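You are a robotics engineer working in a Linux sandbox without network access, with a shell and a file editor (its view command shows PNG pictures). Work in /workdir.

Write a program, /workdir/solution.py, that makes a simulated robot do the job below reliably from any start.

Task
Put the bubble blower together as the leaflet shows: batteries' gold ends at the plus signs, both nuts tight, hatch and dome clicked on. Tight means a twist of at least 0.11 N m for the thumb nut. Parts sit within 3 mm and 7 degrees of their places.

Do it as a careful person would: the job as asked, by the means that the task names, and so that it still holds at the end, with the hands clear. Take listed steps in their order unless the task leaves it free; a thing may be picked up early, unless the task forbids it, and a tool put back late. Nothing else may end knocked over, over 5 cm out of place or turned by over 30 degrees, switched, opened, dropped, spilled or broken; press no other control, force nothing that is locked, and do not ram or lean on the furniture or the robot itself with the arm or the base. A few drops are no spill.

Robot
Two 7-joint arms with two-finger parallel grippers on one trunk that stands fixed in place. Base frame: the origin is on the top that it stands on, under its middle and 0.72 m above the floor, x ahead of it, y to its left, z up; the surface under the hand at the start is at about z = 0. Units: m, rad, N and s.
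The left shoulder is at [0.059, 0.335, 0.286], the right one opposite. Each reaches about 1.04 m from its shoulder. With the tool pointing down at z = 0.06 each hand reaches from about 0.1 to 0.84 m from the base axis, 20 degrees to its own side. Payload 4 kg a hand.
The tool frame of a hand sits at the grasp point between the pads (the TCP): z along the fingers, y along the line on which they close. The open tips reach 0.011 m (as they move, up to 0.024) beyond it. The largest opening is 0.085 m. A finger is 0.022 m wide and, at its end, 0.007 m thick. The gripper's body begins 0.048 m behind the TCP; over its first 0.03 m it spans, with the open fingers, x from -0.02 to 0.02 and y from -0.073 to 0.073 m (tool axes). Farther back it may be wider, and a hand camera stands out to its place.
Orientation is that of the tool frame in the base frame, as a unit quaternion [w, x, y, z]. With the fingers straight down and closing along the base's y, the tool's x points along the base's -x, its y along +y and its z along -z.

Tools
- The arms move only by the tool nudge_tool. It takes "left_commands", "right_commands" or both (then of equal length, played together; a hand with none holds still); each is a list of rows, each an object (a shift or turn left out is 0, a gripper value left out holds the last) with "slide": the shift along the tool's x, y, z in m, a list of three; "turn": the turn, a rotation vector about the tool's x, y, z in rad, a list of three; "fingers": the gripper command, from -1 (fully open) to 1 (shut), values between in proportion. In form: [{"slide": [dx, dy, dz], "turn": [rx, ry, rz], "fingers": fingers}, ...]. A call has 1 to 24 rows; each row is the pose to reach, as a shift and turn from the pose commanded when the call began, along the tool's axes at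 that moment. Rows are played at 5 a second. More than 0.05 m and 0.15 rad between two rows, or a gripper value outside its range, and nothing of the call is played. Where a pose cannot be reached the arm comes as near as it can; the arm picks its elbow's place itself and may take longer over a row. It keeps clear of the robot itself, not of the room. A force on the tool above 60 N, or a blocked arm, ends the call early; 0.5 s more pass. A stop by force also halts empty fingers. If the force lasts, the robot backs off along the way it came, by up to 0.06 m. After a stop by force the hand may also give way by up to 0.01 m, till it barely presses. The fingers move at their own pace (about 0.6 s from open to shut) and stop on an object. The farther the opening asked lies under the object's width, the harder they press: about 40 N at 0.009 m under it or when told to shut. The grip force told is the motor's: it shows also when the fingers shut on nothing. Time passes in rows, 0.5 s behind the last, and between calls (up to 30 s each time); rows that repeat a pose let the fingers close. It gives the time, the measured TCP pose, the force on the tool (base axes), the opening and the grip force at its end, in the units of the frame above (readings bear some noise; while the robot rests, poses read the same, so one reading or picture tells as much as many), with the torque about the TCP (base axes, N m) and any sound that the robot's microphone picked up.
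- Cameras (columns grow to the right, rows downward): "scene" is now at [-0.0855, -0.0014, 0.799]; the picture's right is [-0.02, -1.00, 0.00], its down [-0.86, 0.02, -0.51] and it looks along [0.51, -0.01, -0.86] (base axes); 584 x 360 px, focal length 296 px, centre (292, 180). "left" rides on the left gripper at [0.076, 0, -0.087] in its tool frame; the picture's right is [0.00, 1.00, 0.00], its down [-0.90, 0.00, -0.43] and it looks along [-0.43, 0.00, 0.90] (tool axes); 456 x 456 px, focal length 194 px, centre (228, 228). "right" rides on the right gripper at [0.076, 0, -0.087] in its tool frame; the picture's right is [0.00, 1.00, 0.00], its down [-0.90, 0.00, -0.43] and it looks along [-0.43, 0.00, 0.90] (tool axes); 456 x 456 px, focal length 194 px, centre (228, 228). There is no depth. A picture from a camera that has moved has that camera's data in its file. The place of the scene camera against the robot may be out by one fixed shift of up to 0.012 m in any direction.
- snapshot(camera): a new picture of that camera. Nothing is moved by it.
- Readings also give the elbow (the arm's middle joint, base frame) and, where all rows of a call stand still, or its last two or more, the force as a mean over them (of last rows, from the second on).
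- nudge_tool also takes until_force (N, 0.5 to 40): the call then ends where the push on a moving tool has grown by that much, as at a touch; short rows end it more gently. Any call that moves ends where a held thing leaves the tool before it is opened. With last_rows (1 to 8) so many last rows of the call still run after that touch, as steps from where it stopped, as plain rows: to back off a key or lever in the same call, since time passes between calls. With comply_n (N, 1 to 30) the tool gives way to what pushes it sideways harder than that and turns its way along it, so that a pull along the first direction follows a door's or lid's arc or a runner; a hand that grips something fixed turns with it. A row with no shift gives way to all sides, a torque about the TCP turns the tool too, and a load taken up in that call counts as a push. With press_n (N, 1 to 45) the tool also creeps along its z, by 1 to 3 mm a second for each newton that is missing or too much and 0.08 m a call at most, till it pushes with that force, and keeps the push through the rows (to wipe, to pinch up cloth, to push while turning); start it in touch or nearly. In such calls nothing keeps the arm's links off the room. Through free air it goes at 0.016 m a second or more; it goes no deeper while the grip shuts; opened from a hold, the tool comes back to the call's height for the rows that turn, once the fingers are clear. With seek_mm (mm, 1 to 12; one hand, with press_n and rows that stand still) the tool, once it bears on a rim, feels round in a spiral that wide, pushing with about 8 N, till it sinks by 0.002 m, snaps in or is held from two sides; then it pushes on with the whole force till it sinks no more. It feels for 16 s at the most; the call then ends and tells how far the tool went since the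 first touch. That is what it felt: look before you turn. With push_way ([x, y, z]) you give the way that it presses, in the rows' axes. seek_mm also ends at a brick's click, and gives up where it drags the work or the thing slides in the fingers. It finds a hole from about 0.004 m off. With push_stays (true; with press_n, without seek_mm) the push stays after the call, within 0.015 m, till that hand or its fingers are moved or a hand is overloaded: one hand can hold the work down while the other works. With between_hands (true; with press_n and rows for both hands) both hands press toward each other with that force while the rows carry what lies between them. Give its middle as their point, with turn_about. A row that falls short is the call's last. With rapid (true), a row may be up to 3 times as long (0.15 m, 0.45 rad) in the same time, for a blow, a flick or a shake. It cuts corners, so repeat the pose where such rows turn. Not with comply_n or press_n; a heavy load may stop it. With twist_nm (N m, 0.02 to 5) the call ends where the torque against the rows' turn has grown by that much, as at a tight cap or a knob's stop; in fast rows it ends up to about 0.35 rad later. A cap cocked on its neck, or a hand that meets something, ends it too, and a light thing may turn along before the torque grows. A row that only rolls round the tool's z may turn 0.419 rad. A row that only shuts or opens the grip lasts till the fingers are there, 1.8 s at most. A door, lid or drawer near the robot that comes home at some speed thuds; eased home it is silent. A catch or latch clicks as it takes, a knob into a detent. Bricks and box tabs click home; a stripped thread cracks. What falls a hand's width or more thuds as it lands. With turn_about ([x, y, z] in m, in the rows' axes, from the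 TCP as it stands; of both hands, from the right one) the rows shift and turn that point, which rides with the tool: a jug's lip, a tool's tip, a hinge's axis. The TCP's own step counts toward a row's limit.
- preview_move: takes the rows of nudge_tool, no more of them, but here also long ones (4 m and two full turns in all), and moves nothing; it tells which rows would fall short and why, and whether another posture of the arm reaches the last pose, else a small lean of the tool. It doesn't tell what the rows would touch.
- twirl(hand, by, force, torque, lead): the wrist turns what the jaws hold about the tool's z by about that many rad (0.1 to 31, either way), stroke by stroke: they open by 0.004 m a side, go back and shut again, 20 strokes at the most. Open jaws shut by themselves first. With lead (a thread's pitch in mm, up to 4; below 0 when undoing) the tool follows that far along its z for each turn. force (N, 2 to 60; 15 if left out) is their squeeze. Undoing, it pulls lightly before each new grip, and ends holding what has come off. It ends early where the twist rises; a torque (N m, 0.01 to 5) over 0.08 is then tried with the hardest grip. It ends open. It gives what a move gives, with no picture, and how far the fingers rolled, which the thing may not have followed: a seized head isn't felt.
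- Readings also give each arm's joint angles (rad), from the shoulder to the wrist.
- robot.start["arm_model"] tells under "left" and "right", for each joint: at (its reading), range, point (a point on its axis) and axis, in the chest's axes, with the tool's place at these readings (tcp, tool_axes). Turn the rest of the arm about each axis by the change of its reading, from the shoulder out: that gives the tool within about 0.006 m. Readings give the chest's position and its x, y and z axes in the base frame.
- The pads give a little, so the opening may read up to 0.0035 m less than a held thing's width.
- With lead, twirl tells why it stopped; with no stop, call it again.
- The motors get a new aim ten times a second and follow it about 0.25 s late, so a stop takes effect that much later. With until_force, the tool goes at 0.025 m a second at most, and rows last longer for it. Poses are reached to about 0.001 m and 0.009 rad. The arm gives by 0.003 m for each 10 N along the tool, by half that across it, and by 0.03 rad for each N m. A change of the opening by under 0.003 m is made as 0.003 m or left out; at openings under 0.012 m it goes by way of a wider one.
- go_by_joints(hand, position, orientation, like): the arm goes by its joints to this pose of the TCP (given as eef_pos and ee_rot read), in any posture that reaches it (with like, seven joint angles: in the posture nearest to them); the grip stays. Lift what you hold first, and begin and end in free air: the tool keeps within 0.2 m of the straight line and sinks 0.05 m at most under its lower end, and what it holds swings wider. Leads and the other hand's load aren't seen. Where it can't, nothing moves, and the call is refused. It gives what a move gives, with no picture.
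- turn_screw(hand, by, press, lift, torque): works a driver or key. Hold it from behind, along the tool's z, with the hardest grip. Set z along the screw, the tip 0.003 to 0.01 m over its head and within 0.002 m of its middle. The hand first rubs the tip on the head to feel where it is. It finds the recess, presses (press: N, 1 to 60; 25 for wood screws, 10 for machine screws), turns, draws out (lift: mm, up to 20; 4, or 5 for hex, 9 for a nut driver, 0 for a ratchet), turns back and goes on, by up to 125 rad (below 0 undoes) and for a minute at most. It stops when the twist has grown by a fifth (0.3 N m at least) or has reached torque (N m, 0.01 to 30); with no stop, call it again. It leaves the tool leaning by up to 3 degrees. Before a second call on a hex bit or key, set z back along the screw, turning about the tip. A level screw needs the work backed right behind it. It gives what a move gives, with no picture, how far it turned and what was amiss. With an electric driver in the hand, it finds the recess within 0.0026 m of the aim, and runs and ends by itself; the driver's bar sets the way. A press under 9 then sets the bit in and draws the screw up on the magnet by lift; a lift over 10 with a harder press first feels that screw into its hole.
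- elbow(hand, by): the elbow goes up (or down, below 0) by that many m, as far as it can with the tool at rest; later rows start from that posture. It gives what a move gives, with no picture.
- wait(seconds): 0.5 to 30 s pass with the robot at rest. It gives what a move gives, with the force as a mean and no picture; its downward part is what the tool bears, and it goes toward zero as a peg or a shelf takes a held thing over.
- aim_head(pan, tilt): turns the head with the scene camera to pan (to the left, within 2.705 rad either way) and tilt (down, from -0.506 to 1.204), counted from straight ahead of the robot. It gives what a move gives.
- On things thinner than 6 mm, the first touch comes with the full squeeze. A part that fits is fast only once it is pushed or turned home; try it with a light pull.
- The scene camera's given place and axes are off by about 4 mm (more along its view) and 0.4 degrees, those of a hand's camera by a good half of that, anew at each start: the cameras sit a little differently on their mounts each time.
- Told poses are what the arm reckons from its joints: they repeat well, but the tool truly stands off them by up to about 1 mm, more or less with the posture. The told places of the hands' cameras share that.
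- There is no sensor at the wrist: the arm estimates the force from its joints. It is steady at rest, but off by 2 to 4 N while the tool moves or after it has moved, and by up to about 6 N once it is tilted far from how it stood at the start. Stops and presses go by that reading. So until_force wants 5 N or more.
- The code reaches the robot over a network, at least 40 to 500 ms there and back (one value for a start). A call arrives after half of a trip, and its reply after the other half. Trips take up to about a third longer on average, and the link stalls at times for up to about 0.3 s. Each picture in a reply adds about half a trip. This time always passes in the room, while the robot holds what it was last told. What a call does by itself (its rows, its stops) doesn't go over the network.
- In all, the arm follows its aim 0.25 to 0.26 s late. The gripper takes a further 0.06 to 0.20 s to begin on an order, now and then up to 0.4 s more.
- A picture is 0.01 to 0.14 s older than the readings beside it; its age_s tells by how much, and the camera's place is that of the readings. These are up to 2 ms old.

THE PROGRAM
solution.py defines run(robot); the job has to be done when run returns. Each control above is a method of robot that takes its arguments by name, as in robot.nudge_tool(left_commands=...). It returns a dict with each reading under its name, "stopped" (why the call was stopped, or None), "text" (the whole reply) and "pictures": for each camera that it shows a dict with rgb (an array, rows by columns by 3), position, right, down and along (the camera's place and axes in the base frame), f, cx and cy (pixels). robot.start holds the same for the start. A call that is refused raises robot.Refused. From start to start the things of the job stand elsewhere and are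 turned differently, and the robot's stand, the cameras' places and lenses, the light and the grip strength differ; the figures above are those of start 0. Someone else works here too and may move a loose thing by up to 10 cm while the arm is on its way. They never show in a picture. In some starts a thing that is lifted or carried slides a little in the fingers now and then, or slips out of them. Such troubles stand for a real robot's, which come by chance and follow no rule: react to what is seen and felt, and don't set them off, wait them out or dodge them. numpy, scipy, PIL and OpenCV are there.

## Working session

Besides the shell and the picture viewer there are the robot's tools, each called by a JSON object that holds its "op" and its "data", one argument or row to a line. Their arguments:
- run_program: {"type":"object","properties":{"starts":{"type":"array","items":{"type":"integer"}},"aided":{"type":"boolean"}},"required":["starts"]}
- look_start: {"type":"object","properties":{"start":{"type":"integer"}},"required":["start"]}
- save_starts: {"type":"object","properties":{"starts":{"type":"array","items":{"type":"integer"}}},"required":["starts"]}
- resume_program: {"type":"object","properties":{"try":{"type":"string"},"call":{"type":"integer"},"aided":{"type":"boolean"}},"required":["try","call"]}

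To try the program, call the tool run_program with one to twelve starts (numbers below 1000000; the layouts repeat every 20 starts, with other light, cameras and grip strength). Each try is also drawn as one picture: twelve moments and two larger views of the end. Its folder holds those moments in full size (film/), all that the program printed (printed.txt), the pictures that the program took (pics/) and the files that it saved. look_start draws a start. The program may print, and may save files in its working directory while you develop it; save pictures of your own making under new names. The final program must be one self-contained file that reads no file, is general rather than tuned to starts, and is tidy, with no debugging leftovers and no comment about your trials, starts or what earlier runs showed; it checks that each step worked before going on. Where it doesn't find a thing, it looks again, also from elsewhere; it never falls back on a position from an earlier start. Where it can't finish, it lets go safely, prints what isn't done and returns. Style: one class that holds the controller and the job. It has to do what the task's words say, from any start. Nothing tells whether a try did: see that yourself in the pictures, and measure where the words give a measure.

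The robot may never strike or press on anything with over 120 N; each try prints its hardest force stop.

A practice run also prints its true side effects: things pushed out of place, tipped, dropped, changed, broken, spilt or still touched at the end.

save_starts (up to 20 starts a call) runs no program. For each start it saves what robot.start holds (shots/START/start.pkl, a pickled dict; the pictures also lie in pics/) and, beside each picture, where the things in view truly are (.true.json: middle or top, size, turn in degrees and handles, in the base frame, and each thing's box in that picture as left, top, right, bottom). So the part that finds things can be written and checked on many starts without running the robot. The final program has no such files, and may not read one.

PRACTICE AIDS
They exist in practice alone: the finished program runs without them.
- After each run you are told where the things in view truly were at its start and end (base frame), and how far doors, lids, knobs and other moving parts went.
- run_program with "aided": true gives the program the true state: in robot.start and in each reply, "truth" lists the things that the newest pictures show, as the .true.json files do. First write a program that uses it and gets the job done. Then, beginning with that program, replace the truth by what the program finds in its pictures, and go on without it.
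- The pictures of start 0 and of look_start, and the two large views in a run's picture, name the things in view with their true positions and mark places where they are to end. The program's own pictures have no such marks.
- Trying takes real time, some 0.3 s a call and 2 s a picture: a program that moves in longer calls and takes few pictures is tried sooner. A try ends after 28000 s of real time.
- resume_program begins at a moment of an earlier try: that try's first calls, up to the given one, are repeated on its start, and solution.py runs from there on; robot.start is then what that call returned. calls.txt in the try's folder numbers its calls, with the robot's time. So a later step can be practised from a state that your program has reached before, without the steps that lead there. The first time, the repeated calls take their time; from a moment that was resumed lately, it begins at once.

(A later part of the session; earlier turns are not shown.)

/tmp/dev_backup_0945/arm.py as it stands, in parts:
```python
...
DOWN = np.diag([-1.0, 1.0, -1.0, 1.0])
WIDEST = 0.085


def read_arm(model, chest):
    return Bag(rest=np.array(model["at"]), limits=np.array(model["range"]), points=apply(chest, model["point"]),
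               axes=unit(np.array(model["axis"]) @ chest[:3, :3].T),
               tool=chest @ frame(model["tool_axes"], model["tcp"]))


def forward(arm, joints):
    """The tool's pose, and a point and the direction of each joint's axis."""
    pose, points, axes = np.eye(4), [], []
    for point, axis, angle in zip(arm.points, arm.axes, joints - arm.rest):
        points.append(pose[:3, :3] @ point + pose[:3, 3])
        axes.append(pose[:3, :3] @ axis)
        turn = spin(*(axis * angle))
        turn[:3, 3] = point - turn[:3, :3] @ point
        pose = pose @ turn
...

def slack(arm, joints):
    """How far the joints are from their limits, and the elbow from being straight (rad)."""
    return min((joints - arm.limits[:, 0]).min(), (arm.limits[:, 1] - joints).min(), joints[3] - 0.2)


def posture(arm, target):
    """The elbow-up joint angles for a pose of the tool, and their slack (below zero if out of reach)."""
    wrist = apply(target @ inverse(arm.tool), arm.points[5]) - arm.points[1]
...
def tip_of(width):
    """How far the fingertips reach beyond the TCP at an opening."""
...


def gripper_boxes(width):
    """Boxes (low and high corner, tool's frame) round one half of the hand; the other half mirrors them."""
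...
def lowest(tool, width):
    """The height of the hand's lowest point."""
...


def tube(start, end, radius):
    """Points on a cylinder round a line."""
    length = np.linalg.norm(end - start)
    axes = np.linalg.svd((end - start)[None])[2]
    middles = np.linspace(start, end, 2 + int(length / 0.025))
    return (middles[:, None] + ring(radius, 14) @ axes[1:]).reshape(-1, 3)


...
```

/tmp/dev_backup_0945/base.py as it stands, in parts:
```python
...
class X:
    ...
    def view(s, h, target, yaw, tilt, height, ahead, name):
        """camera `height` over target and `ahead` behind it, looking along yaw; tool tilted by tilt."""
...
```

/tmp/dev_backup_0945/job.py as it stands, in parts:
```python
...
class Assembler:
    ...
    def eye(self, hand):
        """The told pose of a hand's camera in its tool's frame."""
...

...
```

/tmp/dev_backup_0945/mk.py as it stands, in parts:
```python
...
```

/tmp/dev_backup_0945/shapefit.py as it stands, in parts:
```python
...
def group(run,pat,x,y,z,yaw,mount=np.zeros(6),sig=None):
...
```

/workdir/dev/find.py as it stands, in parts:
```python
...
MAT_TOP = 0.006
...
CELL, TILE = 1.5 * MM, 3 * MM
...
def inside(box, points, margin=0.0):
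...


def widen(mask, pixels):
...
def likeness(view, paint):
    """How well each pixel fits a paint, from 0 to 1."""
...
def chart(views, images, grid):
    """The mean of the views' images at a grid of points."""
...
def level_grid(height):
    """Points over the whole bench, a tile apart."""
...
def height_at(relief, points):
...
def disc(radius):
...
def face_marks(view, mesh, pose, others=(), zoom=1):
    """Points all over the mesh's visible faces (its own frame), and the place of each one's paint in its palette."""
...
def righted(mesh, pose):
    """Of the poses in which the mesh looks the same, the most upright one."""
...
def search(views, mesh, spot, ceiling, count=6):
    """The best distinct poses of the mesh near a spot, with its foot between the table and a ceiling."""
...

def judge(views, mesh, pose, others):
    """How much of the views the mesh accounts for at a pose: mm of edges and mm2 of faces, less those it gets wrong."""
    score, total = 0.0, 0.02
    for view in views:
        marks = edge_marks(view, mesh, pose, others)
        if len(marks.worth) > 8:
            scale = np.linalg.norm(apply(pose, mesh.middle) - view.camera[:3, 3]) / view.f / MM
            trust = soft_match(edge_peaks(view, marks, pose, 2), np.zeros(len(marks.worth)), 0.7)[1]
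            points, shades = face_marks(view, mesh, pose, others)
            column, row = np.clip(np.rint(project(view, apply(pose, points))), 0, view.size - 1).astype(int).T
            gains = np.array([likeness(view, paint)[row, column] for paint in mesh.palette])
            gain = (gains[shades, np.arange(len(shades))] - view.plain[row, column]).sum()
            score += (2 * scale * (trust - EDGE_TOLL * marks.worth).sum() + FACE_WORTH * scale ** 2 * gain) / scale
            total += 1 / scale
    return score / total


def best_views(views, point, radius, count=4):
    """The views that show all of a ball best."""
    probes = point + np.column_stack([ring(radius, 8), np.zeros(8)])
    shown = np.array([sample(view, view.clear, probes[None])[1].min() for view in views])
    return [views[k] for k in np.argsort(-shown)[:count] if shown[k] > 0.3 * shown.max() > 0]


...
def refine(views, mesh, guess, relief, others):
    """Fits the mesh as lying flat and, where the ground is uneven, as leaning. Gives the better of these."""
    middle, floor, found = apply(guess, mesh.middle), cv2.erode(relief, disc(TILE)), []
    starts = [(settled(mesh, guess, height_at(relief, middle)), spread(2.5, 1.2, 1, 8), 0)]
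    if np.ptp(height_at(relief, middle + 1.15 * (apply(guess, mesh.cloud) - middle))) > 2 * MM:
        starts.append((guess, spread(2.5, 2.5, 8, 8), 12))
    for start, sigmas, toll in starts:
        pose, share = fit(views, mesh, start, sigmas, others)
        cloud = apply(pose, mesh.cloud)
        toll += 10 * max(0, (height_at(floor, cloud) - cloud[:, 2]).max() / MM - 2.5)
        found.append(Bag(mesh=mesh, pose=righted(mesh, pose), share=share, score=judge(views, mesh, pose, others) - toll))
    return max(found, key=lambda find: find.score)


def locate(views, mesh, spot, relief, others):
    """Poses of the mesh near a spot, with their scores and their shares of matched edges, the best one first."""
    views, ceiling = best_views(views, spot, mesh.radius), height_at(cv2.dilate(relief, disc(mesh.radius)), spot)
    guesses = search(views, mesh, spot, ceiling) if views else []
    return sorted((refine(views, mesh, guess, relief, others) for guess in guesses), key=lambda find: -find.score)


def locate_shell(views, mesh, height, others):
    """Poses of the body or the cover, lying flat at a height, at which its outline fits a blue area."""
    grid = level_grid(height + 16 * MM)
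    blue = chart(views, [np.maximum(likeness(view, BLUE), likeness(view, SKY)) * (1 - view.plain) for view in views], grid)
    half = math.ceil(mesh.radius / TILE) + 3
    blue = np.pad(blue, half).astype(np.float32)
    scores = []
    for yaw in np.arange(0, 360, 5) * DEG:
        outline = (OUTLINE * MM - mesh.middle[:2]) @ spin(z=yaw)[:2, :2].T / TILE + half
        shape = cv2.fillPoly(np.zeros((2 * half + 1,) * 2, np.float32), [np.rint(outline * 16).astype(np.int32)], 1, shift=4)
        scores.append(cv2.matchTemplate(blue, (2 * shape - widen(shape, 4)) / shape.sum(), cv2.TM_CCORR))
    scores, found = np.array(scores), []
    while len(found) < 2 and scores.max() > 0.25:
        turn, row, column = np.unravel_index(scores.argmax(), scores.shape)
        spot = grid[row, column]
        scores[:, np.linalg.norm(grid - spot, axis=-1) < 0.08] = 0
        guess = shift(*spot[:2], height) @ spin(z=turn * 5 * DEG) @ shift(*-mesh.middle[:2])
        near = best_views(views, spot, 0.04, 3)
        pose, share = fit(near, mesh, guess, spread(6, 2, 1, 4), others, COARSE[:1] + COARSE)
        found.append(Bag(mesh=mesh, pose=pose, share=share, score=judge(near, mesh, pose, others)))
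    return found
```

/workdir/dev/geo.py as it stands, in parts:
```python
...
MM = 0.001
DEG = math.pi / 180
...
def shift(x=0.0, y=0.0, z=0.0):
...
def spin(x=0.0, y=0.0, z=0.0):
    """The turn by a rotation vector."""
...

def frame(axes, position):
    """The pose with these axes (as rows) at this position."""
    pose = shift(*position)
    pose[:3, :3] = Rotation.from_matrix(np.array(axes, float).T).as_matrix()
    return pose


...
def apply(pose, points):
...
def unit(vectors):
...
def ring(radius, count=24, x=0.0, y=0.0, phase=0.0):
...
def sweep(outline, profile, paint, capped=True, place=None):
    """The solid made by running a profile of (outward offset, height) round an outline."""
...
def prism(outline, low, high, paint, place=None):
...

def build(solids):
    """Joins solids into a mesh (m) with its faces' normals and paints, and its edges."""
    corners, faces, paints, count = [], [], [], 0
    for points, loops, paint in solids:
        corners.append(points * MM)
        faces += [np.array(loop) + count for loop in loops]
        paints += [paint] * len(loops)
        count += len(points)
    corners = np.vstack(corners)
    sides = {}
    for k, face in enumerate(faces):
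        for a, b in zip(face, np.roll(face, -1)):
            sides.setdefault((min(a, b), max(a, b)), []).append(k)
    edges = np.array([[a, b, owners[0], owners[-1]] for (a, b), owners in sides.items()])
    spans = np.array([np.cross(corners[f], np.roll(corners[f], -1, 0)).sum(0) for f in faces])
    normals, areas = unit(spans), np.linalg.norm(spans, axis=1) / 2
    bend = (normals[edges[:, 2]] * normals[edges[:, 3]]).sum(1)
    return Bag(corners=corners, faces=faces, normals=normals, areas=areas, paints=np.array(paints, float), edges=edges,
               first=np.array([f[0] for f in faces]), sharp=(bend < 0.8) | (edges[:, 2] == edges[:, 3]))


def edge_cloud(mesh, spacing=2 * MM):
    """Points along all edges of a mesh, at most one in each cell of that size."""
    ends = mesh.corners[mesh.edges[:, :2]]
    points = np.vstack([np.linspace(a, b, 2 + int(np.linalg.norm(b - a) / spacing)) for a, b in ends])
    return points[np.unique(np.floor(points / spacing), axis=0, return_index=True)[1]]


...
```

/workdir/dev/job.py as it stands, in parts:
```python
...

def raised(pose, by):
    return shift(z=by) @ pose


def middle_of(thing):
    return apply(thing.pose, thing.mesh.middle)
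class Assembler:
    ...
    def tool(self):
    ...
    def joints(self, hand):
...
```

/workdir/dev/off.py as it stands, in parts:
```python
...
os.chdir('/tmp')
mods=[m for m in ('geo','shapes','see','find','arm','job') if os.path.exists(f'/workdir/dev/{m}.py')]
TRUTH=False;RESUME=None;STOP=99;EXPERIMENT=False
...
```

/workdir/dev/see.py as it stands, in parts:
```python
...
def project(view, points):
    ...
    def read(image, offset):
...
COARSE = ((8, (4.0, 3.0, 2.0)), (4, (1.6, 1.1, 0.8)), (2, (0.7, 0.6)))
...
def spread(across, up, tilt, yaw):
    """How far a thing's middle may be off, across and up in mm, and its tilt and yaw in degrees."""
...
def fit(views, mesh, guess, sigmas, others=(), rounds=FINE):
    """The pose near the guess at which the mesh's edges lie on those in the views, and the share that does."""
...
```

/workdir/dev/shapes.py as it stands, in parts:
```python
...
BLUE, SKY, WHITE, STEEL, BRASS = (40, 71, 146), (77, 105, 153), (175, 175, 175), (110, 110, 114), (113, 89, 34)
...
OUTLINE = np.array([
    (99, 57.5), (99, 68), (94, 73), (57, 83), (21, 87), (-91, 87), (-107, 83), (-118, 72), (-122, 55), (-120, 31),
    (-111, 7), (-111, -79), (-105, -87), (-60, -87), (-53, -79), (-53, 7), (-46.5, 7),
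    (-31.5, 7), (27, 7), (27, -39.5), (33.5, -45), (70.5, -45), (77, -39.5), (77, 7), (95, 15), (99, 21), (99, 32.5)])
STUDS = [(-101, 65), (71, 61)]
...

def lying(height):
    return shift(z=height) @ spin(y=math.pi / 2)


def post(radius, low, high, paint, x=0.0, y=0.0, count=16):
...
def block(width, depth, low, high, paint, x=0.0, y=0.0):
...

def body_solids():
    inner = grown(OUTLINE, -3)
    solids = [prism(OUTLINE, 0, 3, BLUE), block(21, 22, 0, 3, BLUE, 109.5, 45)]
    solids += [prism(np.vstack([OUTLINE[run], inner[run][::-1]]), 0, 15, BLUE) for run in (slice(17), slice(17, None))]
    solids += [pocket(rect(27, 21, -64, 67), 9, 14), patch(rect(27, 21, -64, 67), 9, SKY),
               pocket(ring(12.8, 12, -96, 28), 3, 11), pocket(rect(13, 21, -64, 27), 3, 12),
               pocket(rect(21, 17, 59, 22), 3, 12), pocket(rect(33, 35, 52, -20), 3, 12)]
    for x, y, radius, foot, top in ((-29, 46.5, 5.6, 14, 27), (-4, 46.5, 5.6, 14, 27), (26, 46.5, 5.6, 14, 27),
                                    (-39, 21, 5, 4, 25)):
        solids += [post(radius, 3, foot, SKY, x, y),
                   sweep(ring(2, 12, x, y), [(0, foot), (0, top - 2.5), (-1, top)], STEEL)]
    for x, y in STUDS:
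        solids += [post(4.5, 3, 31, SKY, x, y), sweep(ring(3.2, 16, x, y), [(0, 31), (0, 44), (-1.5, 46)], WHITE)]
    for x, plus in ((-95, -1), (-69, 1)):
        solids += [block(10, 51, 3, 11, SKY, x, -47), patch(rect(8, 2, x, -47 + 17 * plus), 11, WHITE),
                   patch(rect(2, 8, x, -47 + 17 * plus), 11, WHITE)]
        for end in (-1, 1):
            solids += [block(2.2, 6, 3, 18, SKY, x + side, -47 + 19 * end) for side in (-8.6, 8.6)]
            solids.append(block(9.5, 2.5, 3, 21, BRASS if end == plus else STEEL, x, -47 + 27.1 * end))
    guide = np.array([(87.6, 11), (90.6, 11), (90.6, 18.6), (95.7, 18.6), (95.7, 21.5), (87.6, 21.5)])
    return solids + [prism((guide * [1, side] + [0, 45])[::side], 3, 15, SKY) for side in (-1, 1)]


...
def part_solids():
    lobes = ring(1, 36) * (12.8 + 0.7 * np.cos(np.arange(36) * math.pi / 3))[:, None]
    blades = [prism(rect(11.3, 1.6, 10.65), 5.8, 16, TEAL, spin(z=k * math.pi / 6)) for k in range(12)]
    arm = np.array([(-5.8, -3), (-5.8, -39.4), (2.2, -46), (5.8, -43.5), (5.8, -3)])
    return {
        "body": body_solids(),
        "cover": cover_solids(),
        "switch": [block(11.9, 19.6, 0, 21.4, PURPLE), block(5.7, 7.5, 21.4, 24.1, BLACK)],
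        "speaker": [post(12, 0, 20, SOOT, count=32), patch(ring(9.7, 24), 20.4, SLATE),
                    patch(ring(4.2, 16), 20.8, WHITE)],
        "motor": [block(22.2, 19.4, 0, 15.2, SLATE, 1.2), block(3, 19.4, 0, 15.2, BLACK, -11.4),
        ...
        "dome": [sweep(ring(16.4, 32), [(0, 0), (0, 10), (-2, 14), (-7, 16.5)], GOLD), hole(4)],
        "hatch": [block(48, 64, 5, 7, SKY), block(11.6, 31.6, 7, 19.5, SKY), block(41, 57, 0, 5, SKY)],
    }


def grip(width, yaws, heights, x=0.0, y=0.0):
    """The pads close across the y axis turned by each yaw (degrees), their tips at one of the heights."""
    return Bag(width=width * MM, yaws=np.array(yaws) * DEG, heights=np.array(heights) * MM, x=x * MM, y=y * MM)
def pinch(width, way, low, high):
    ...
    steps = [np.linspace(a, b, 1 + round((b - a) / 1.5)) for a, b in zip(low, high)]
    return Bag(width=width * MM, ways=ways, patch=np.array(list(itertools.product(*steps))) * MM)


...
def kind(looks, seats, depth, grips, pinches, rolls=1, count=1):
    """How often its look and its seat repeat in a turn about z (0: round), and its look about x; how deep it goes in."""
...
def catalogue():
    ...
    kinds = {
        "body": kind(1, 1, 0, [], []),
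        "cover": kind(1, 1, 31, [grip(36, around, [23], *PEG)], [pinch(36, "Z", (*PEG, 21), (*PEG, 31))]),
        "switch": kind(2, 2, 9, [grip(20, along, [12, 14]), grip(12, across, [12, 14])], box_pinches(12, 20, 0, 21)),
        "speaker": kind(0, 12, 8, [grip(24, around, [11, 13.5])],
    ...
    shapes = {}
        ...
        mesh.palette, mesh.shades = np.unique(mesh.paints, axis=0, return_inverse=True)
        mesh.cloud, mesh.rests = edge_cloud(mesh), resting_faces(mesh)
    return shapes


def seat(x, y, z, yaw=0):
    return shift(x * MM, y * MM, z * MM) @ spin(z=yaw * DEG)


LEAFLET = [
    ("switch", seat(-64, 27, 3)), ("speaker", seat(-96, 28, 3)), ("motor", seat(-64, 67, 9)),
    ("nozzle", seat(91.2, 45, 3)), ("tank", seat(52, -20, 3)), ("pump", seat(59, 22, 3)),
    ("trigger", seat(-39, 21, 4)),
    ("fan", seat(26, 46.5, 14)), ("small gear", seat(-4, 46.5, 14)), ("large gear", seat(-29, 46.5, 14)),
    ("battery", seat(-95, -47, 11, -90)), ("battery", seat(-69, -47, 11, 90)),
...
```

View /workdir/pics/mats.png

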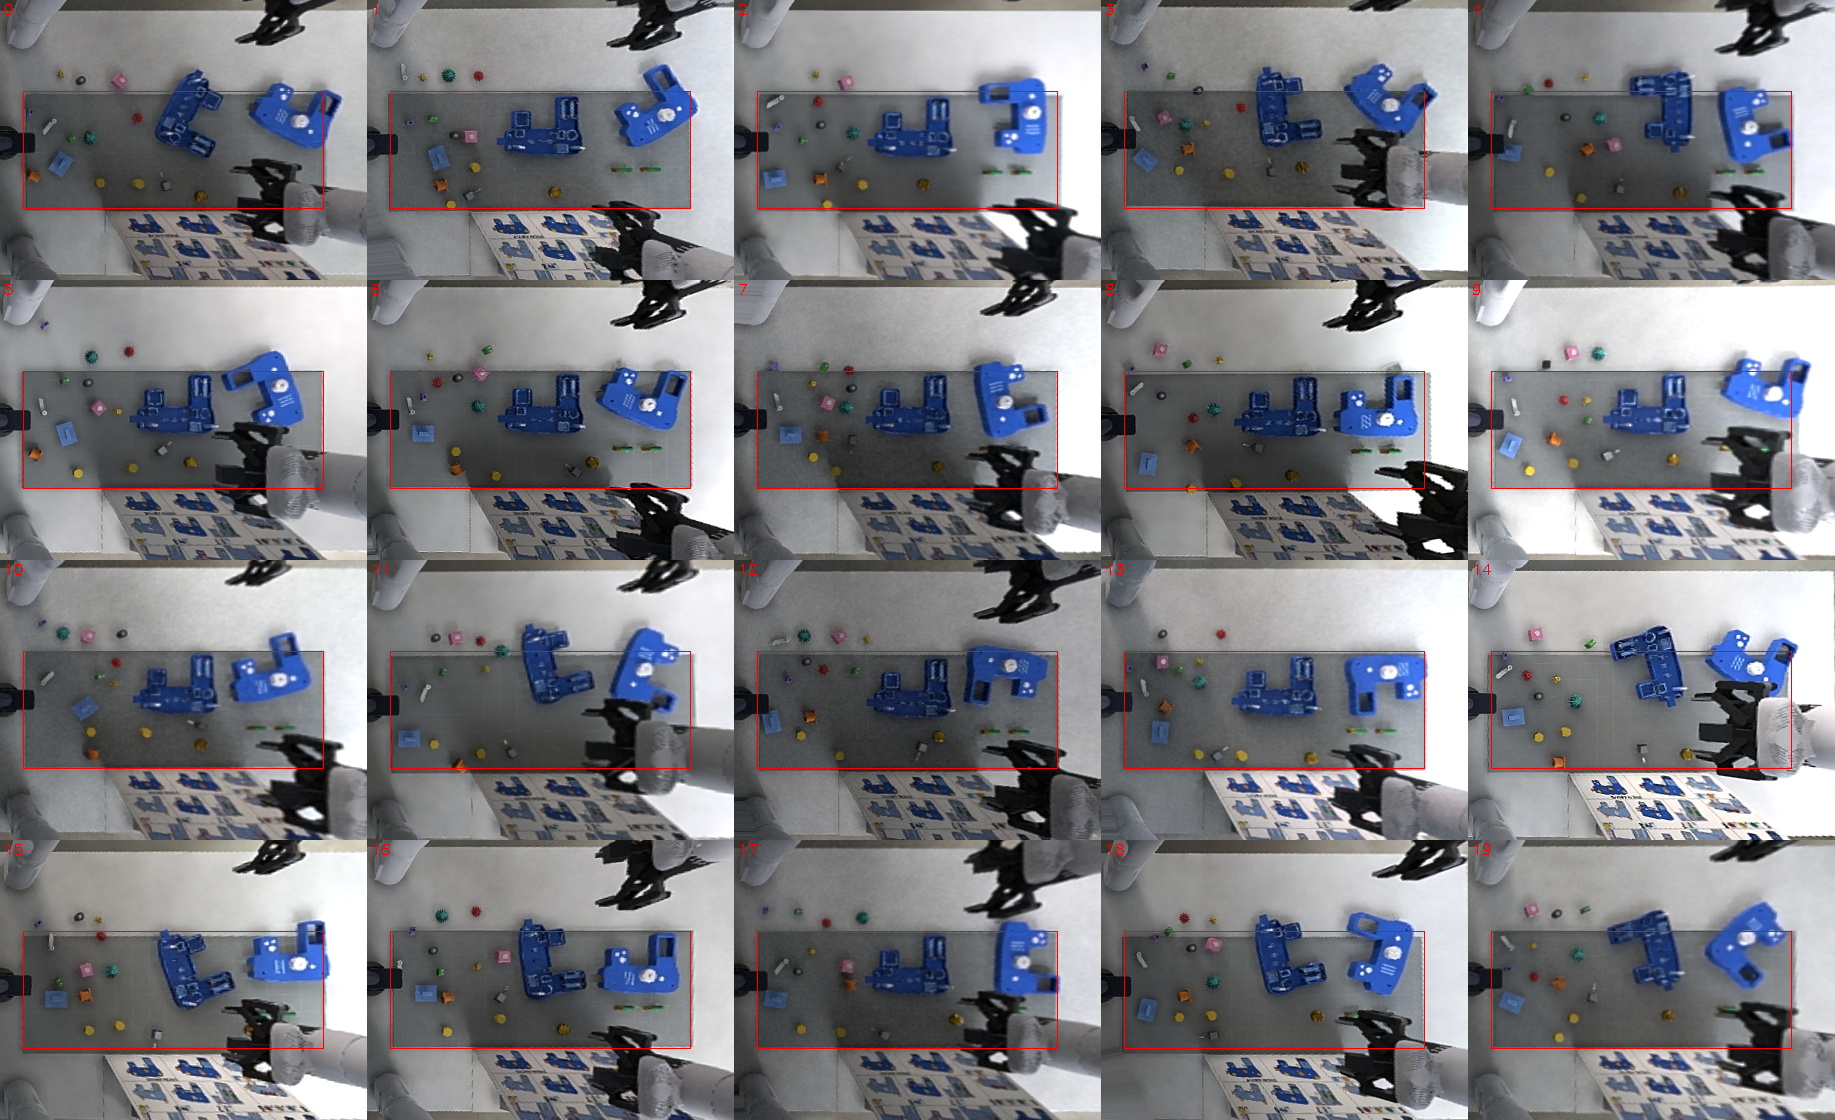

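```bash
cd /workdir && for r in 018 019 020 021 022; do echo "=== $r"; grep -E "twirl|rolled|body|undo" runs/${r}_start20/log.txt | tail -14 | cut -c1-260; done; ls /tmp/e*.py; grep -h "snap" runs/01[45]*/log.txt | cut -c1-420 | head
```

```text
=== 018
[464|311]    body body #4 [576.8  87.4   5.9] yaw 63.5 tilt 0.1 0.83 [-0.  0. -0.] yaw 0.1 tilt 0.0
[529|314] twirl {'fingers rolled': 15.882, 'strokes': 6} None [471.9  26.   75. ] yaw -5.7 tilt 0.7 [-1.3, 0.3, 0.3] [0.21, -0.25, -0.08]
fingers rolled: 15.882
[529|315]    body body #6 [575.8  87.9   5.9] yaw 63.3 tilt 0.1 0.76 [-0.1  1.1 -0.1] yaw -0.2 tilt 0.0
[529|315] [([-101.7, 65.4, 48.0], 111, 0), ([-314.9, 164.4, 8.0], -111, 0)] [{'name': 'bubble blower body', 'centre': [0.576, 0.086, 0.029], 'size': [0.242, 0.174, 0.046], 'yaw': 63.0, 'tilt': 0, 'foot_top_z': [0.006, 0.052]}, {'name': 'thumb nut', 'centre': [
[588|316] twirl {'fingers rolled': 12.008, 'strokes': 5} None [472.2  26.6  73.9] yaw 26.6 tilt 0.2 [0.3, -0.2, 0.5] [0.23, 0.08, -0.07]
fingers rolled: 12.008
[588|317]    body body #7 [575.9  88.3   5.9] yaw 63.2 tilt 0.1 0.81 [0.5 0.1 0. ] yaw -0.1 tilt 0.0
[588|317] [([-100.3, 65.0, 46.0], 144, 0), ([-314.9, 164.4, 8.0], -111, 0)] [{'name': 'bubble blower body', 'centre': [0.576, 0.086, 0.029], 'size': [0.242, 0.174, 0.046], 'yaw': 63.0, 'tilt': 0, 'foot_top_z': [0.006, 0.052]}, {'name': 'thumb nut', 'centre': [
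[612|318] twirl {'fingers rolled': 3.002, 'strokes': 3} None [472.   26.6  74.2] yaw 34.6 tilt 0.5 [0.1, 0.9, 1.1] [-0.01, -0.08, -0.1]
fingers rolled: 3.002
[612|319]    body body #8 [575.6  88.1   5.9] yaw 63.2 tilt 0.1 0.79 [-0.4  0.1  0. ] yaw 0.0 tilt 0.0
[612|319] [([-100.8, 65.9, 45.0], -28, 0), ([-314.9, 164.4, 8.0], -111, 0)] [{'name': 'bubble blower body', 'centre': [0.576, 0.086, 0.029], 'size': [0.242, 0.174, 0.046], 'yaw': 63.0, 'tilt': 0, 'foot_top_z': [0.006, 0.052]}, {'name': 'thumb nut', 'centre': [
[615|322]    body body #9 [575.8  88.    6. ] yaw 63.0 tilt 0.1 0.82 [ 0.  -0.2  0.1] yaw -0.2 tilt 0.0
=== 019
[488|315]    body body #3 [576.   86.2   5.7] yaw 63.5 tilt 0.1 0.8 [-1.6  0.5 -0.3] yaw 0.0 tilt 0.0
[489|317]    body body #4 [575.9  86.2   5.6] yaw 63.5 tilt 0.1 0.75 [-0.   0.  -0.1] yaw -0.0 tilt 0.0
[499|323]    body body #6 [575.9  86.2   5.6] yaw 63.5 tilt 0.1 0.73 [-0. -0.  0.] yaw 0.0 tilt 0.0
[544|350]    body body #17 [575.7  86.3   5.8] yaw 63.4 tilt 0.1 0.8 [-0.   0.3  0.2] yaw -0.1 tilt 0.0
[546|352]    body body #18 [575.6  86.3   5.8] yaw 63.5 tilt 0.1 0.77 [-0.   0.1 -0.1] yaw 0.1 tilt 0.0
[556|358]    body body #20 [575.5  86.3   5.7] yaw 63.6 tilt 0.1 0.78 [-0.1  0.1 -0.1] yaw 0.1 tilt 0.0
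=== 020
=== 021
[542|318] [([-100.9, 64.7, 47.0], 63, 0), ([-321.4, 155.1, 8.0], -109, 0)] [{'name': 'bubble blower body', 'centre': [0.578, 0.086, 0.029], 'size': [0.242, 0.174, 0.046], 'yaw': 61.0, 'tilt': 0, 'foot_top_z': [0.006, 0.052]}, {'name': 'thumb nut', 'centre': [0
[614|319] twirl {'fingers rolled': 15.708, 'strokes': 6} None [475.5  29.9  71.7] yaw -56.1 tilt 0.3 [-0.4, 0.6, 0.8] [0.08, -0.1, -0.16] 0.0409
fingers rolled: 15.708
[614|320]    body body #7 [581.8  88.4   5.9] yaw 61.0 tilt 0.1 0.81 [ 1.  -2.2 -0.1] yaw -0.5 tilt 0.0
[614|320] [([-101.4, 65.6, 45.0], -115, 0), ([-322.8, 157.8, 8.0], -109, 0)] [{'name': 'bubble blower body', 'centre': [0.581, 0.086, 0.029], 'size': [0.242, 0.174, 0.046], 'yaw': 61.0, 'tilt': 0, 'foot_top_z': [0.006, 0.052]}, {'name': 'thumb nut', 'centre': 
[654|321] twirl {'fingers rolled': 5.166, 'strokes': 4} the twist at the wrist rose to the torque asked for [474.9  30.6  71. ] yaw 49.4 tilt 0.7 [-0.7, 0.2, 0.1] [0.08, -0.04, -0.22] 0.0403
fingers rolled: 5.166
[654|322]    body body #8 [581.1  88.3   5.8] yaw 60.8 tilt 0.1 0.77 [-0.4  0.5 -0.1] yaw -0.2 tilt 0.0
[654|322] [([-101.6, 64.3, 44.0], -69, 0), ([-325.5, 152.1, 8.0], -108, 0)] [{'name': 'bubble blower body', 'centre': [0.581, 0.086, 0.029], 'size': [0.242, 0.174, 0.046], 'yaw': 60.0, 'tilt': 0, 'foot_top_z': [0.006, 0.052]}, {'name': 'thumb nut', 'centre': [
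[666|323] twirl {'fingers rolled': 0.035, 'strokes': 2} the twist at the wrist rose to the torque asked for [474.5  30.1  71. ] yaw 47.1 tilt 0.8 [1.3, 1.5, -1.0] [-0.21, 0.2, -0.16] 0.0403
fingers rolled: 0.035
[666|324]    body body #9 [580.5  86.1   6.1] yaw 60.9 tilt 0.2 0.44 [-2.2 -0.5  0.3] yaw 0.1 tilt 0.0
[666|324] [([-101.7, 63.5, 44.0], -69, 0), ([-330.4, 136.1, 8.0], -104, 0)] [{'name': 'bubble blower body', 'centre': [0.584, 0.078, 0.029], 'size': [0.242, 0.174, 0.046], 'yaw': 56.0, 'tilt': 0, 'foot_top_z': [0.006, 0.052]}, {'name': 'thumb nut', 'centre': [
[669|327]    body body #10 [581.4  84.8   6.2] yaw 60.6 tilt 0.2 0.5 [-0.6 -1.5  0.1] yaw -0.3 tilt 0.0
=== 022
[667|324] twirl -1 0.06 {'fingers rolled': 0.0, 'strokes': 2} the twist at the wrist rose to the torque asked for [474.7  30.6  71. ] yaw 49.2 tilt 0.7 [0.9, 0.1, 1.0] [0.23, 0.04, -0.25] 0.0397
[679|326] twirl -1 0.09 {'fingers rolled': -0.017, 'strokes': 2} the twist at the wrist rose to the torque asked for [474.1  30.5  70.8] yaw 50.9 tilt 0.7 [1.9, -0.1, -0.3] [0.2, 0.39, 0.1] 0.0397
[691|328] twirl -1 0.11 {'fingers rolled': -0.035, 'strokes': 2} the twist at the wrist rose to the torque asked for [473.8  30.6  70.8] yaw 53.1 tilt 0.7 [1.0, 0.3, -0.3] [0.18, 0.13, -0.05] 0.0397
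[698|330] twirl -1 0.13 {'fingers rolled': -0.995, 'strokes': 1} None [474.3  30.6  70.9] yaw 110.4 tilt 0.6 [-0.8, 1.0, -0.5] [0.15, -0.08, -0.04] 0.0403
[705|332] twirl -1 0.16 {'fingers rolled': -0.995, 'strokes': 1} None [474.1  30.8  71.1] yaw 167.6 tilt 0.5 [0.0, -0.1, -0.1] [0.21, 0.07, -0.16] 0.0403
[721|334] twirl 2 0.13 {'fingers rolled': 1.466, 'strokes': 3} the twist at the wrist rose to the torque asked for [473.7  31.   70.8] yaw 51.4 tilt 0.6 [-0.3, 0.8, -0.2] [0.04, 0.01, -0.08] 0.0403
[732|336] twirl 1 0.16 {'fingers rolled': 0.035, 'strokes': 2} the twist at the wrist rose to the torque asked for [473.4  31.   70.5] yaw 47.9 tilt 0.5 [-0.8, 0.7, 1.1] [-0.07, -0.09, -0.09] 0.0403
[749|338] twirl 1 0.2 {'fingers rolled': 0.995, 'strokes': 2} None [473.7  32.2  70.9] yaw -21.0 tilt 0.5 [0.9, 1.7, 2.1] [-0.19, 0.12, -0.14] 0.0397
[769|340] twirl 1 0.25 {'fingers rolled': 0.995, 'strokes': 2} None [473.1  31.9  71.2] yaw 3.8 tilt 0.6 [-1.2, 0.3, -0.5] [0.14, -0.19, -0.05] 0.04
[776|342] twirl 1 0.3 {'fingers rolled': 0.995, 'strokes': 1} None [473.5  31.1  71. ] yaw -53.2 tilt 0.5 [2.1, 0.5, -0.4] [0.12, 0.16, -0.22] 0.0409
[789|344] twirl 1 0.4 {'fingers rolled': 0.995, 'strokes': 1} None [472.8  31.2  71.4] yaw -49.6 tilt 0.5 [1.7, 1.3, 1.6] [-0.04, 0.34, -0.14] 0.0403
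/tmp/e1.py
/tmp/e2.py
/tmp/e3.py
/tmp/e4.py
/tmp/e5.py
```

```bash
cd /workdir && cp -r dev /tmp/dev_backup_1030 && python - <<'E'
import re
def sub(path, a, b, count=1):
    s=open(path).read(); assert a in s, (path,a); open(path,'w').write(s.replace(a,b) if count==0 else s.replace(a,b,count))

# ---- geo: clouds also cover broad faces
sub('dev/geo.py','''def edge_cloud(mesh, spacing=2 * MM):
    """Points along all edges of a mesh, at most one in each cell of that size."""
    ends = mesh.corners[mesh.edges[:, :2]]
    points = np.vstack([np.linspace(a, b, 2 + int(np.linalg.norm(b - a) / spacing)) for a, b in ends])
    return points[np.unique(np.floor(points / spacing), axis=0, return_index=True)[1]]
''','''def cloud_of(mesh, spacing=2 * MM):
    """Points along all edges of a mesh and, more sparsely, on its broad level faces."""
    ends = mesh.corners[mesh.edges[:, :2]]
    points = [np.linspace(a, b, 2 + int(np.linalg.norm(b - a) / spacing)) for a, b in ends]
    for k in np.flatnonzero((mesh.normals[:, 2] > 0.99) & (mesh.areas > 50 * spacing ** 2)):
        face = mesh.corners[mesh.faces[k]]
        outline = face[:, :2].astype(np.float32)
        grid = itertools.product(*(np.arange(low, high, 3 * spacing) for low, high in zip(outline.min(0), outline.max(0))))
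        points += [[[x, y, face[0, 2]]] for x, y in grid if cv2.pointPolygonTest(outline, (float(x), float(y)), False) > 0]
    points = np.vstack(points)
    return points[np.unique(np.floor(points / spacing), axis=0, return_index=True)[1]]
''')
sub('dev/geo.py','''def frame(axes, position):''','''def raised(pose, by):
    return shift(z=by) @ pose


def frame(axes, position):''')
sub('dev/geo.py','''def build(solids):''','''def placed(solids, pose):
    """The solids moved to a pose (m)."""
    return [(apply(pose, points * MM) / MM, loops, paint) for points, loops, paint in solids]


def build(solids):''')

# ---- shapes: seats first, closed toy
s=open('dev/shapes.py').read()
a=s.index('def seat(x, y, z, yaw=0):'); leaflet=s[a:]; s=s[:a].rstrip('\n')+'\n'
leaflet=leaflet.replace('35.5','36.3').replace('46.6','47.4').replace('30.5','31.2')
s=s.replace('''def lying(height):''',leaflet+'''COVER_STEP = [name for name, _ in LEAFLET].index("cover")


def lying(height):''')
s=s.replace('''    return {
        "body": body_solids(),''','''    solids = {
        "body": body_solids(),''')
s=s.replace('''block(41, 57, 0, 5, SKY)],
    }
''','''block(41, 57, 0, 5, SKY)],
    }
    outside = [placed(solids[name], place) for name, place in LEAFLET if name in ("nozzle", "trigger", "cover")]
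    solids["closed toy"] = sum(outside, [prism(OUTLINE, 0, 15, BLUE), block(21, 22, 0, 3, BLUE, 109.5, 45)] + stud_solids())
    return solids
''')
s=s.replace('''def body_solids():''','''def stud_solids():
    return [solid for x, y in STUDS for solid in (
        post(4.5, 3, 31, SKY, x, y), sweep(ring(3.2, 16, x, y), [(0, 31), (0, 44), (-1.5, 46)], WHITE))]


def body_solids():''')
s=s.replace('''    for x, y in STUDS:
        solids += [post(4.5, 3, 31, SKY, x, y), sweep(ring(3.2, 16, x, y), [(0, 31), (0, 44), (-1.5, 46)], WHITE)]
''','')
s=s.replace("block(21, 22, 0, 3, BLUE, 109.5, 45)]\n    solids +=","block(21, 22, 0, 3, BLUE, 109.5, 45), *stud_solids()]\n    solids +=")
s=s.replace('''        "body": kind(1, 1, 0, [], []),
''','''        "body": kind(1, 1, 0, [], []),
        "closed toy": kind(1, 1, 0, [], []),
''')
s=s.replace("edge_cloud(mesh)","cloud_of(mesh)")
s=s.replace('''    return Bag(width=width * MM, ways=ways, patch=np.array(list(itertools.product(*steps))) * MM)''',
'''    return Bag(width=width * MM, ways=ways, patch=np.array(list(itertools.product(*steps))) * MM,
               least=8 if way.islower() else 3)''')
open('dev/shapes.py','w').write(s)

# ---- arm: links and ground
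sub('dev/arm.py','''def slack(arm, joints):
    """How far the joints are from their limits, and the elbow from being straight (rad)."""
    return min((joints - arm.limits[:, 0]).min(), (arm.limits[:, 1] - joints).min(), joints[3] - 0.2)
''','''def slack(arm, joints):
    """How far (rad) the joints are from their limits, the elbow from straight, and the links from leaflet and table."""
    points = forward(arm, joints)[1]
    links = np.linspace(points[[1, 3]], points[[3, 5]], 7).reshape(-1, 3)
    room = min(np.linalg.norm(links[:, None] - LEAFLET_POINTS[::3], axis=2).min(), links[:, 2].min())
    return min((joints - arm.limits[:, 0]).min(), (arm.limits[:, 1] - joints).min(), joints[3] - 0.2, 10 * (room - 0.09))
''')
sub('dev/arm.py','''WIDEST = 0.085
''','''WIDEST = 0.085
GIVE = 0.3 * MM  # how far the arm yields along the tool for each newton
LEAFLET_POINTS = np.array([(x, -0.205 - 0.5 * z, z) for x in np.arange(0.3, 0.77, 0.015) for z in np.arange(0, 0.29, 0.015)])
RIM_POINTS = np.vstack([np.linspace((*a, MAT_TOP), (*b, MAT_TOP), 250)
                        for a in MAT for b in ((MAT[0, 0], MAT[1, 1]), (MAT[1, 0], MAT[0, 1]))])


def upright(yaw, tilt=0.0):
    """The tool pointing down with its camera looking along yaw, and leaning that way by tilt."""
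    return spin(z=yaw) @ spin(y=-tilt) @ DOWN


def lifted(tool, by):
    """The tool raised in the plane of its pads."""
    way = [0, 0, 1] - tool[2, 1] * tool[:3, 1]
    return shift(*(by * way / way[2])) @ tool
''')
sub('dev/arm.py','''def tube(start''','''def above_ground(tool, width):
    """Whether the fingers, and with more to spare the rest of the hand, are clear of the mat and the table."""
    boxes = gripper_boxes(width)
    corners = np.stack([boxes[:, ends, range(3)] for ends in itertools.product((0, 1), repeat=3)], 1)
    corners = apply(tool, np.hstack([corners, corners * [1, -1, 1]]))
    heights = (corners[..., 2] - MAT_TOP * inside(MAT, corners, -1.5 * MM)).min(1)
    return heights[:2].min() > 1.4 * MM and heights[2:].min() > 5 * MM


def tube(start''')

# ---- find: snap flat finds, try the flipped pose, colour share, shells at several heights
sub('dev/find.py','''        toll += 10 * max(0, (height_at(floor, cloud) - cloud[:, 2]).max() / MM - 2.5)
        found.append(Bag(mesh=mesh, pose=righted(mesh, pose), share=share, score=judge(views, mesh, pose, others) - toll))
''','''        toll += 10 * max(0, (height_at(floor, cloud) - cloud[:, 2]).max() / MM - 2.5)
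        found.append(Bag(mesh=mesh, pose=righted(mesh, pose), share=share, score=judge(views, mesh, pose, others) - toll))
''')
sub('dev/find.py','''    """Poses of the mesh near a spot, with their scores and their shares of matched edges, the best one first."""
    views, ceiling = best_views(views, spot, mesh.radius), height_at(cv2.dilate(relief, disc(mesh.radius)), spot)
    guesses = search(views, mesh, spot, ceiling) if views else []
    return sorted((refine(views, mesh, guess, relief, others) for guess in guesses), key=lambda find: -find.score)
''','''    """Poses of the mesh near a spot, with their scores and their shares of matched edges."""
    views, ceiling = best_views(views, spot, mesh.radius), height_at(cv2.dilate(relief, disc(mesh.radius)), spot)
    found = [refine(views, mesh, guess, relief, others) for guess in (search(views, mesh, spot, ceiling) if views else [])]
    best = max(found, key=lambda find: find.score, default=None)
    for flip in math.pi * np.eye(3) if best and best.share > 0.5 else []:
        guess = best.pose @ shift(*mesh.middle) @ spin(*flip) @ shift(*-mesh.middle)
        found.append(refine(views, mesh, guess, relief, others))
    return found
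''')
s=open('dev/find.py').read()
a=s.index('def locate_shell')
s=s[:a]+'''def locate_shell(views, mesh, heights, others):
    """Poses of the body or the cover, with its foot near one of the heights, at which its outline fits a blue area."""
    images = [np.maximum(likeness(view, BLUE), likeness(view, SKY)) * (1 - view.plain) for view in views]
    half, found = math.ceil(mesh.radius / TILE) + 3, []
    for height in heights:
        grid, scores = level_grid(height + 16 * MM), []
        blue = np.pad(chart(views, images, grid), half).astype(np.float32)
        for yaw in np.arange(0, 360, 5) * DEG:
            outline = np.rint(16 * ((OUTLINE * MM - mesh.middle[:2]) @ spin(z=yaw)[:2, :2].T / TILE + half))
            shape = cv2.fillPoly(np.zeros((2 * half + 1,) * 2, np.float32), [outline.astype(np.int32)], 1, shift=4)
            scores.append(cv2.matchTemplate(blue, (2 * shape - widen(shape, 4)) / shape.sum(), cv2.TM_CCORR))
        scores = np.array(scores)
        for _ in range(2):
            turn, row, column = np.unravel_index(scores.argmax(), scores.shape)
            spot = grid[row, column]
            near = best_views(views, spot, 0.04, 3)
            if scores.max() > 0.2 and near:
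                guess = shift(*spot[:2], height) @ spin(z=turn * 5 * DEG) @ shift(*-mesh.middle[:2])
                sigmas = spread(6, 2, 1, 4) if height == MAT_TOP else spread(6, 8, 6, 4)
                pose, share = fit(near, mesh, guess, sigmas, others, COARSE[:1] * 2 + COARSE)
                found.append(Bag(mesh=mesh, pose=pose, share=share, score=judge(near, mesh, pose, others)))
            scores[:, np.linalg.norm(grid - spot, axis=-1) < 0.08] = 0
    return found
'''
s=s.replace('''def best_views(''','''def paint_share(views, mesh, pose, others):
    """How many pixels the mesh would fill in the views at a pose, and how well they have its paints."""
    likes = [paint_likeness(view, mesh, pose, others)[0] for view in views]
    count = sum(map(len, likes))
    return count, sum(map(np.sum, likes)) / (count + 1)


def best_views(''')
s=s.replace('''            points, shades = face_marks(view, mesh, pose, others)
            column, row = np.clip(np.rint(project(view, apply(pose, points))), 0, view.size - 1).astype(int).T
            gains = np.array([likeness(view, paint)[row, column] for paint in mesh.palette])
            gain = (gains[shades, np.arange(len(shades))] - view.plain[row, column]).sum()
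''','''            likes, pixels = paint_likeness(view, mesh, pose, others)
            gain = (likes - view.plain[pixels]).sum()
''')
s=s.replace('''def judge(''','''def paint_likeness(view, mesh, pose, others):
    """How well each pixel that the mesh would fill at a pose has the paint due there, and those rows and columns."""
    points, shades = face_marks(view, mesh, pose, others)
    column, row = np.clip(np.rint(project(view, apply(pose, points))), 0, view.size - 1).astype(int).T
    likes = np.array([likeness(view, paint)[row, column] for paint in mesh.palette])
    return likes[shades, np.arange(len(shades))], (row, column)


def judge(''')
open('dev/find.py','w').write(s)
E
cat > dev/grips.py <<'E'


# ---------------------------------------------------------------- ways of holding a part

LEANS = np.arange(-60, 46, 3) * DEG


def holds(mesh, tilt):
    """Poses of the tool in a part's frame that grip it for putting in, leaning about the line of closing."""
    for way in mesh.grips:
        for yaw, height in itertools.product(way.yaws, way.heights):
            corner = -np.sign(tilt) * min(1, abs(tilt) / 0.5) * 7 * MM
            pose = upright(yaw, tilt) @ shift(x=corner, z=4 * MM - tip_of(way.width))
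            pose = shift(way.x, way.y, height - lowest(pose, way.width)) @ pose
            yield Bag(hold=pose, width=way.width, centre=np.array([way.x, way.y, height]),
                      cost=abs(tilt) / (12 * DEG) + 0.15 * (height - way.heights[0]) / MM)


def askew(mesh, downs):
    """How far from upright the mesh is (rad) with each of these directions of its own pointing down."""
    if mesh.rolls == 0:
        return np.arcsin(np.minimum(1, np.abs(downs[..., 0])))
    return np.arccos(np.clip(-downs[..., 2] if mesh.rolls == 1 else np.abs(downs[..., 2]), -1, 1))


def releases(mesh, turn, places, width):
    """For a tool with this turn and each of these places on a part: the lean at which to set the part down,
    how askew it then lies, and the cost, which grows with that and with how far it has to tip and drop."""
    downs = np.column_stack([np.sin(LEANS), 0 * LEANS, np.cos(LEANS)]) @ turn.T
    nearness = downs @ mesh.rests.T
    left = askew(mesh, mesh.rests[nearness.argmax(1)])
    reach = np.array([2 * MM - lowest(upright(0, lean), width) for lean in LEANS])
    drops = np.maximum(0, places @ downs.T + reach - (mesh.corners @ downs.T).max(0))
    costs = 20 * left + np.arccos(np.minimum(1, nearness.max(1))) / (7 * DEG) + drops / (1.5 * MM) + (LEANS / 0.55) ** 2
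    return LEANS[costs.argmin(1)], left[costs.argmin(1)], costs.min(1)


def pinches_along(mesh, pose, pinch, turn):
    """The holds with one turn of the tool (the part's frame) whose pads cover enough of a pinch, cheapest first."""
    centre, tip = pinch.patch.mean(0), tip_of(pinch.width)
    patch = (pinch.patch - centre) @ turn
    steps = np.array([(x, 0, z - tip) for x in np.arange(-21, 22, 3) * MM for z in np.arange(-12, 16, 2) * MM])
    under = (np.abs(patch[:, 0] - steps[:, :1]) < 9.5 * MM) & (patch[:, 2] < steps[:, 2:] + tip - 1.5 * MM)
    places, cover = centre + steps @ turn.T, under.sum(1)
    feet = apply(pose, places)[:, 2] + lowest(frame((pose[:3, :3] @ turn).T, (0, 0, 0)), pinch.width)
    usable = (cover >= pinch.least) & (feet > 1.4 * MM)
    places, cover, under = places[usable], cover[usable], under[usable]
    lever = np.linalg.norm(((under @ pinch.patch / cover[:, None] - mesh.middle) @ turn)[:, ::2], axis=1)
    _, left, costs = releases(mesh, turn, places, pinch.width)
    costs += 4 * np.sqrt(pinch.least / cover) + lever / (6 * MM) + np.linalg.norm(steps[usable] + [0, 0, tip], axis=1) / 0.02
    return [Bag(hold=frame(turn.T, places[k]), width=pinch.width, centre=centre, cost=costs[k], askew=left[k])
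            for k in np.argsort(costs)[:30]]


def pinches(mesh, pose):
    """Holds that pick a part up however it lies and set it down more upright, grouped by the turn of the tool."""
    groups = []
    for pinch in mesh.pinches:
        for closing in np.vstack([pinch.ways, -pinch.ways]) @ pose[:3, :3].T:
            down = unit(closing[2] * closing - [0, 0, 1])
            for lean in LEANS[::5] if abs(closing[2]) < 0.6 else []:
                turn = pose[:3, :3].T @ np.column_stack([np.cross(closing, down), closing, down]) @ spin(y=-lean)[:3, :3]
                groups.append(pinches_along(mesh, pose, pinch, turn))
                for way in groups[-1]:
                    way.cost += (lean / 0.55) ** 2 + 6 * abs(closing[2])
    return sorted(filter(None, groups), key=lambda group: group[0].cost)
E
sed -i "s/('geo','shapes','see','find','arm','job')/('geo','shapes','see','find','arm','grips','job')/" dev/mk.py dev/off.py
```

```text
(no output)
```

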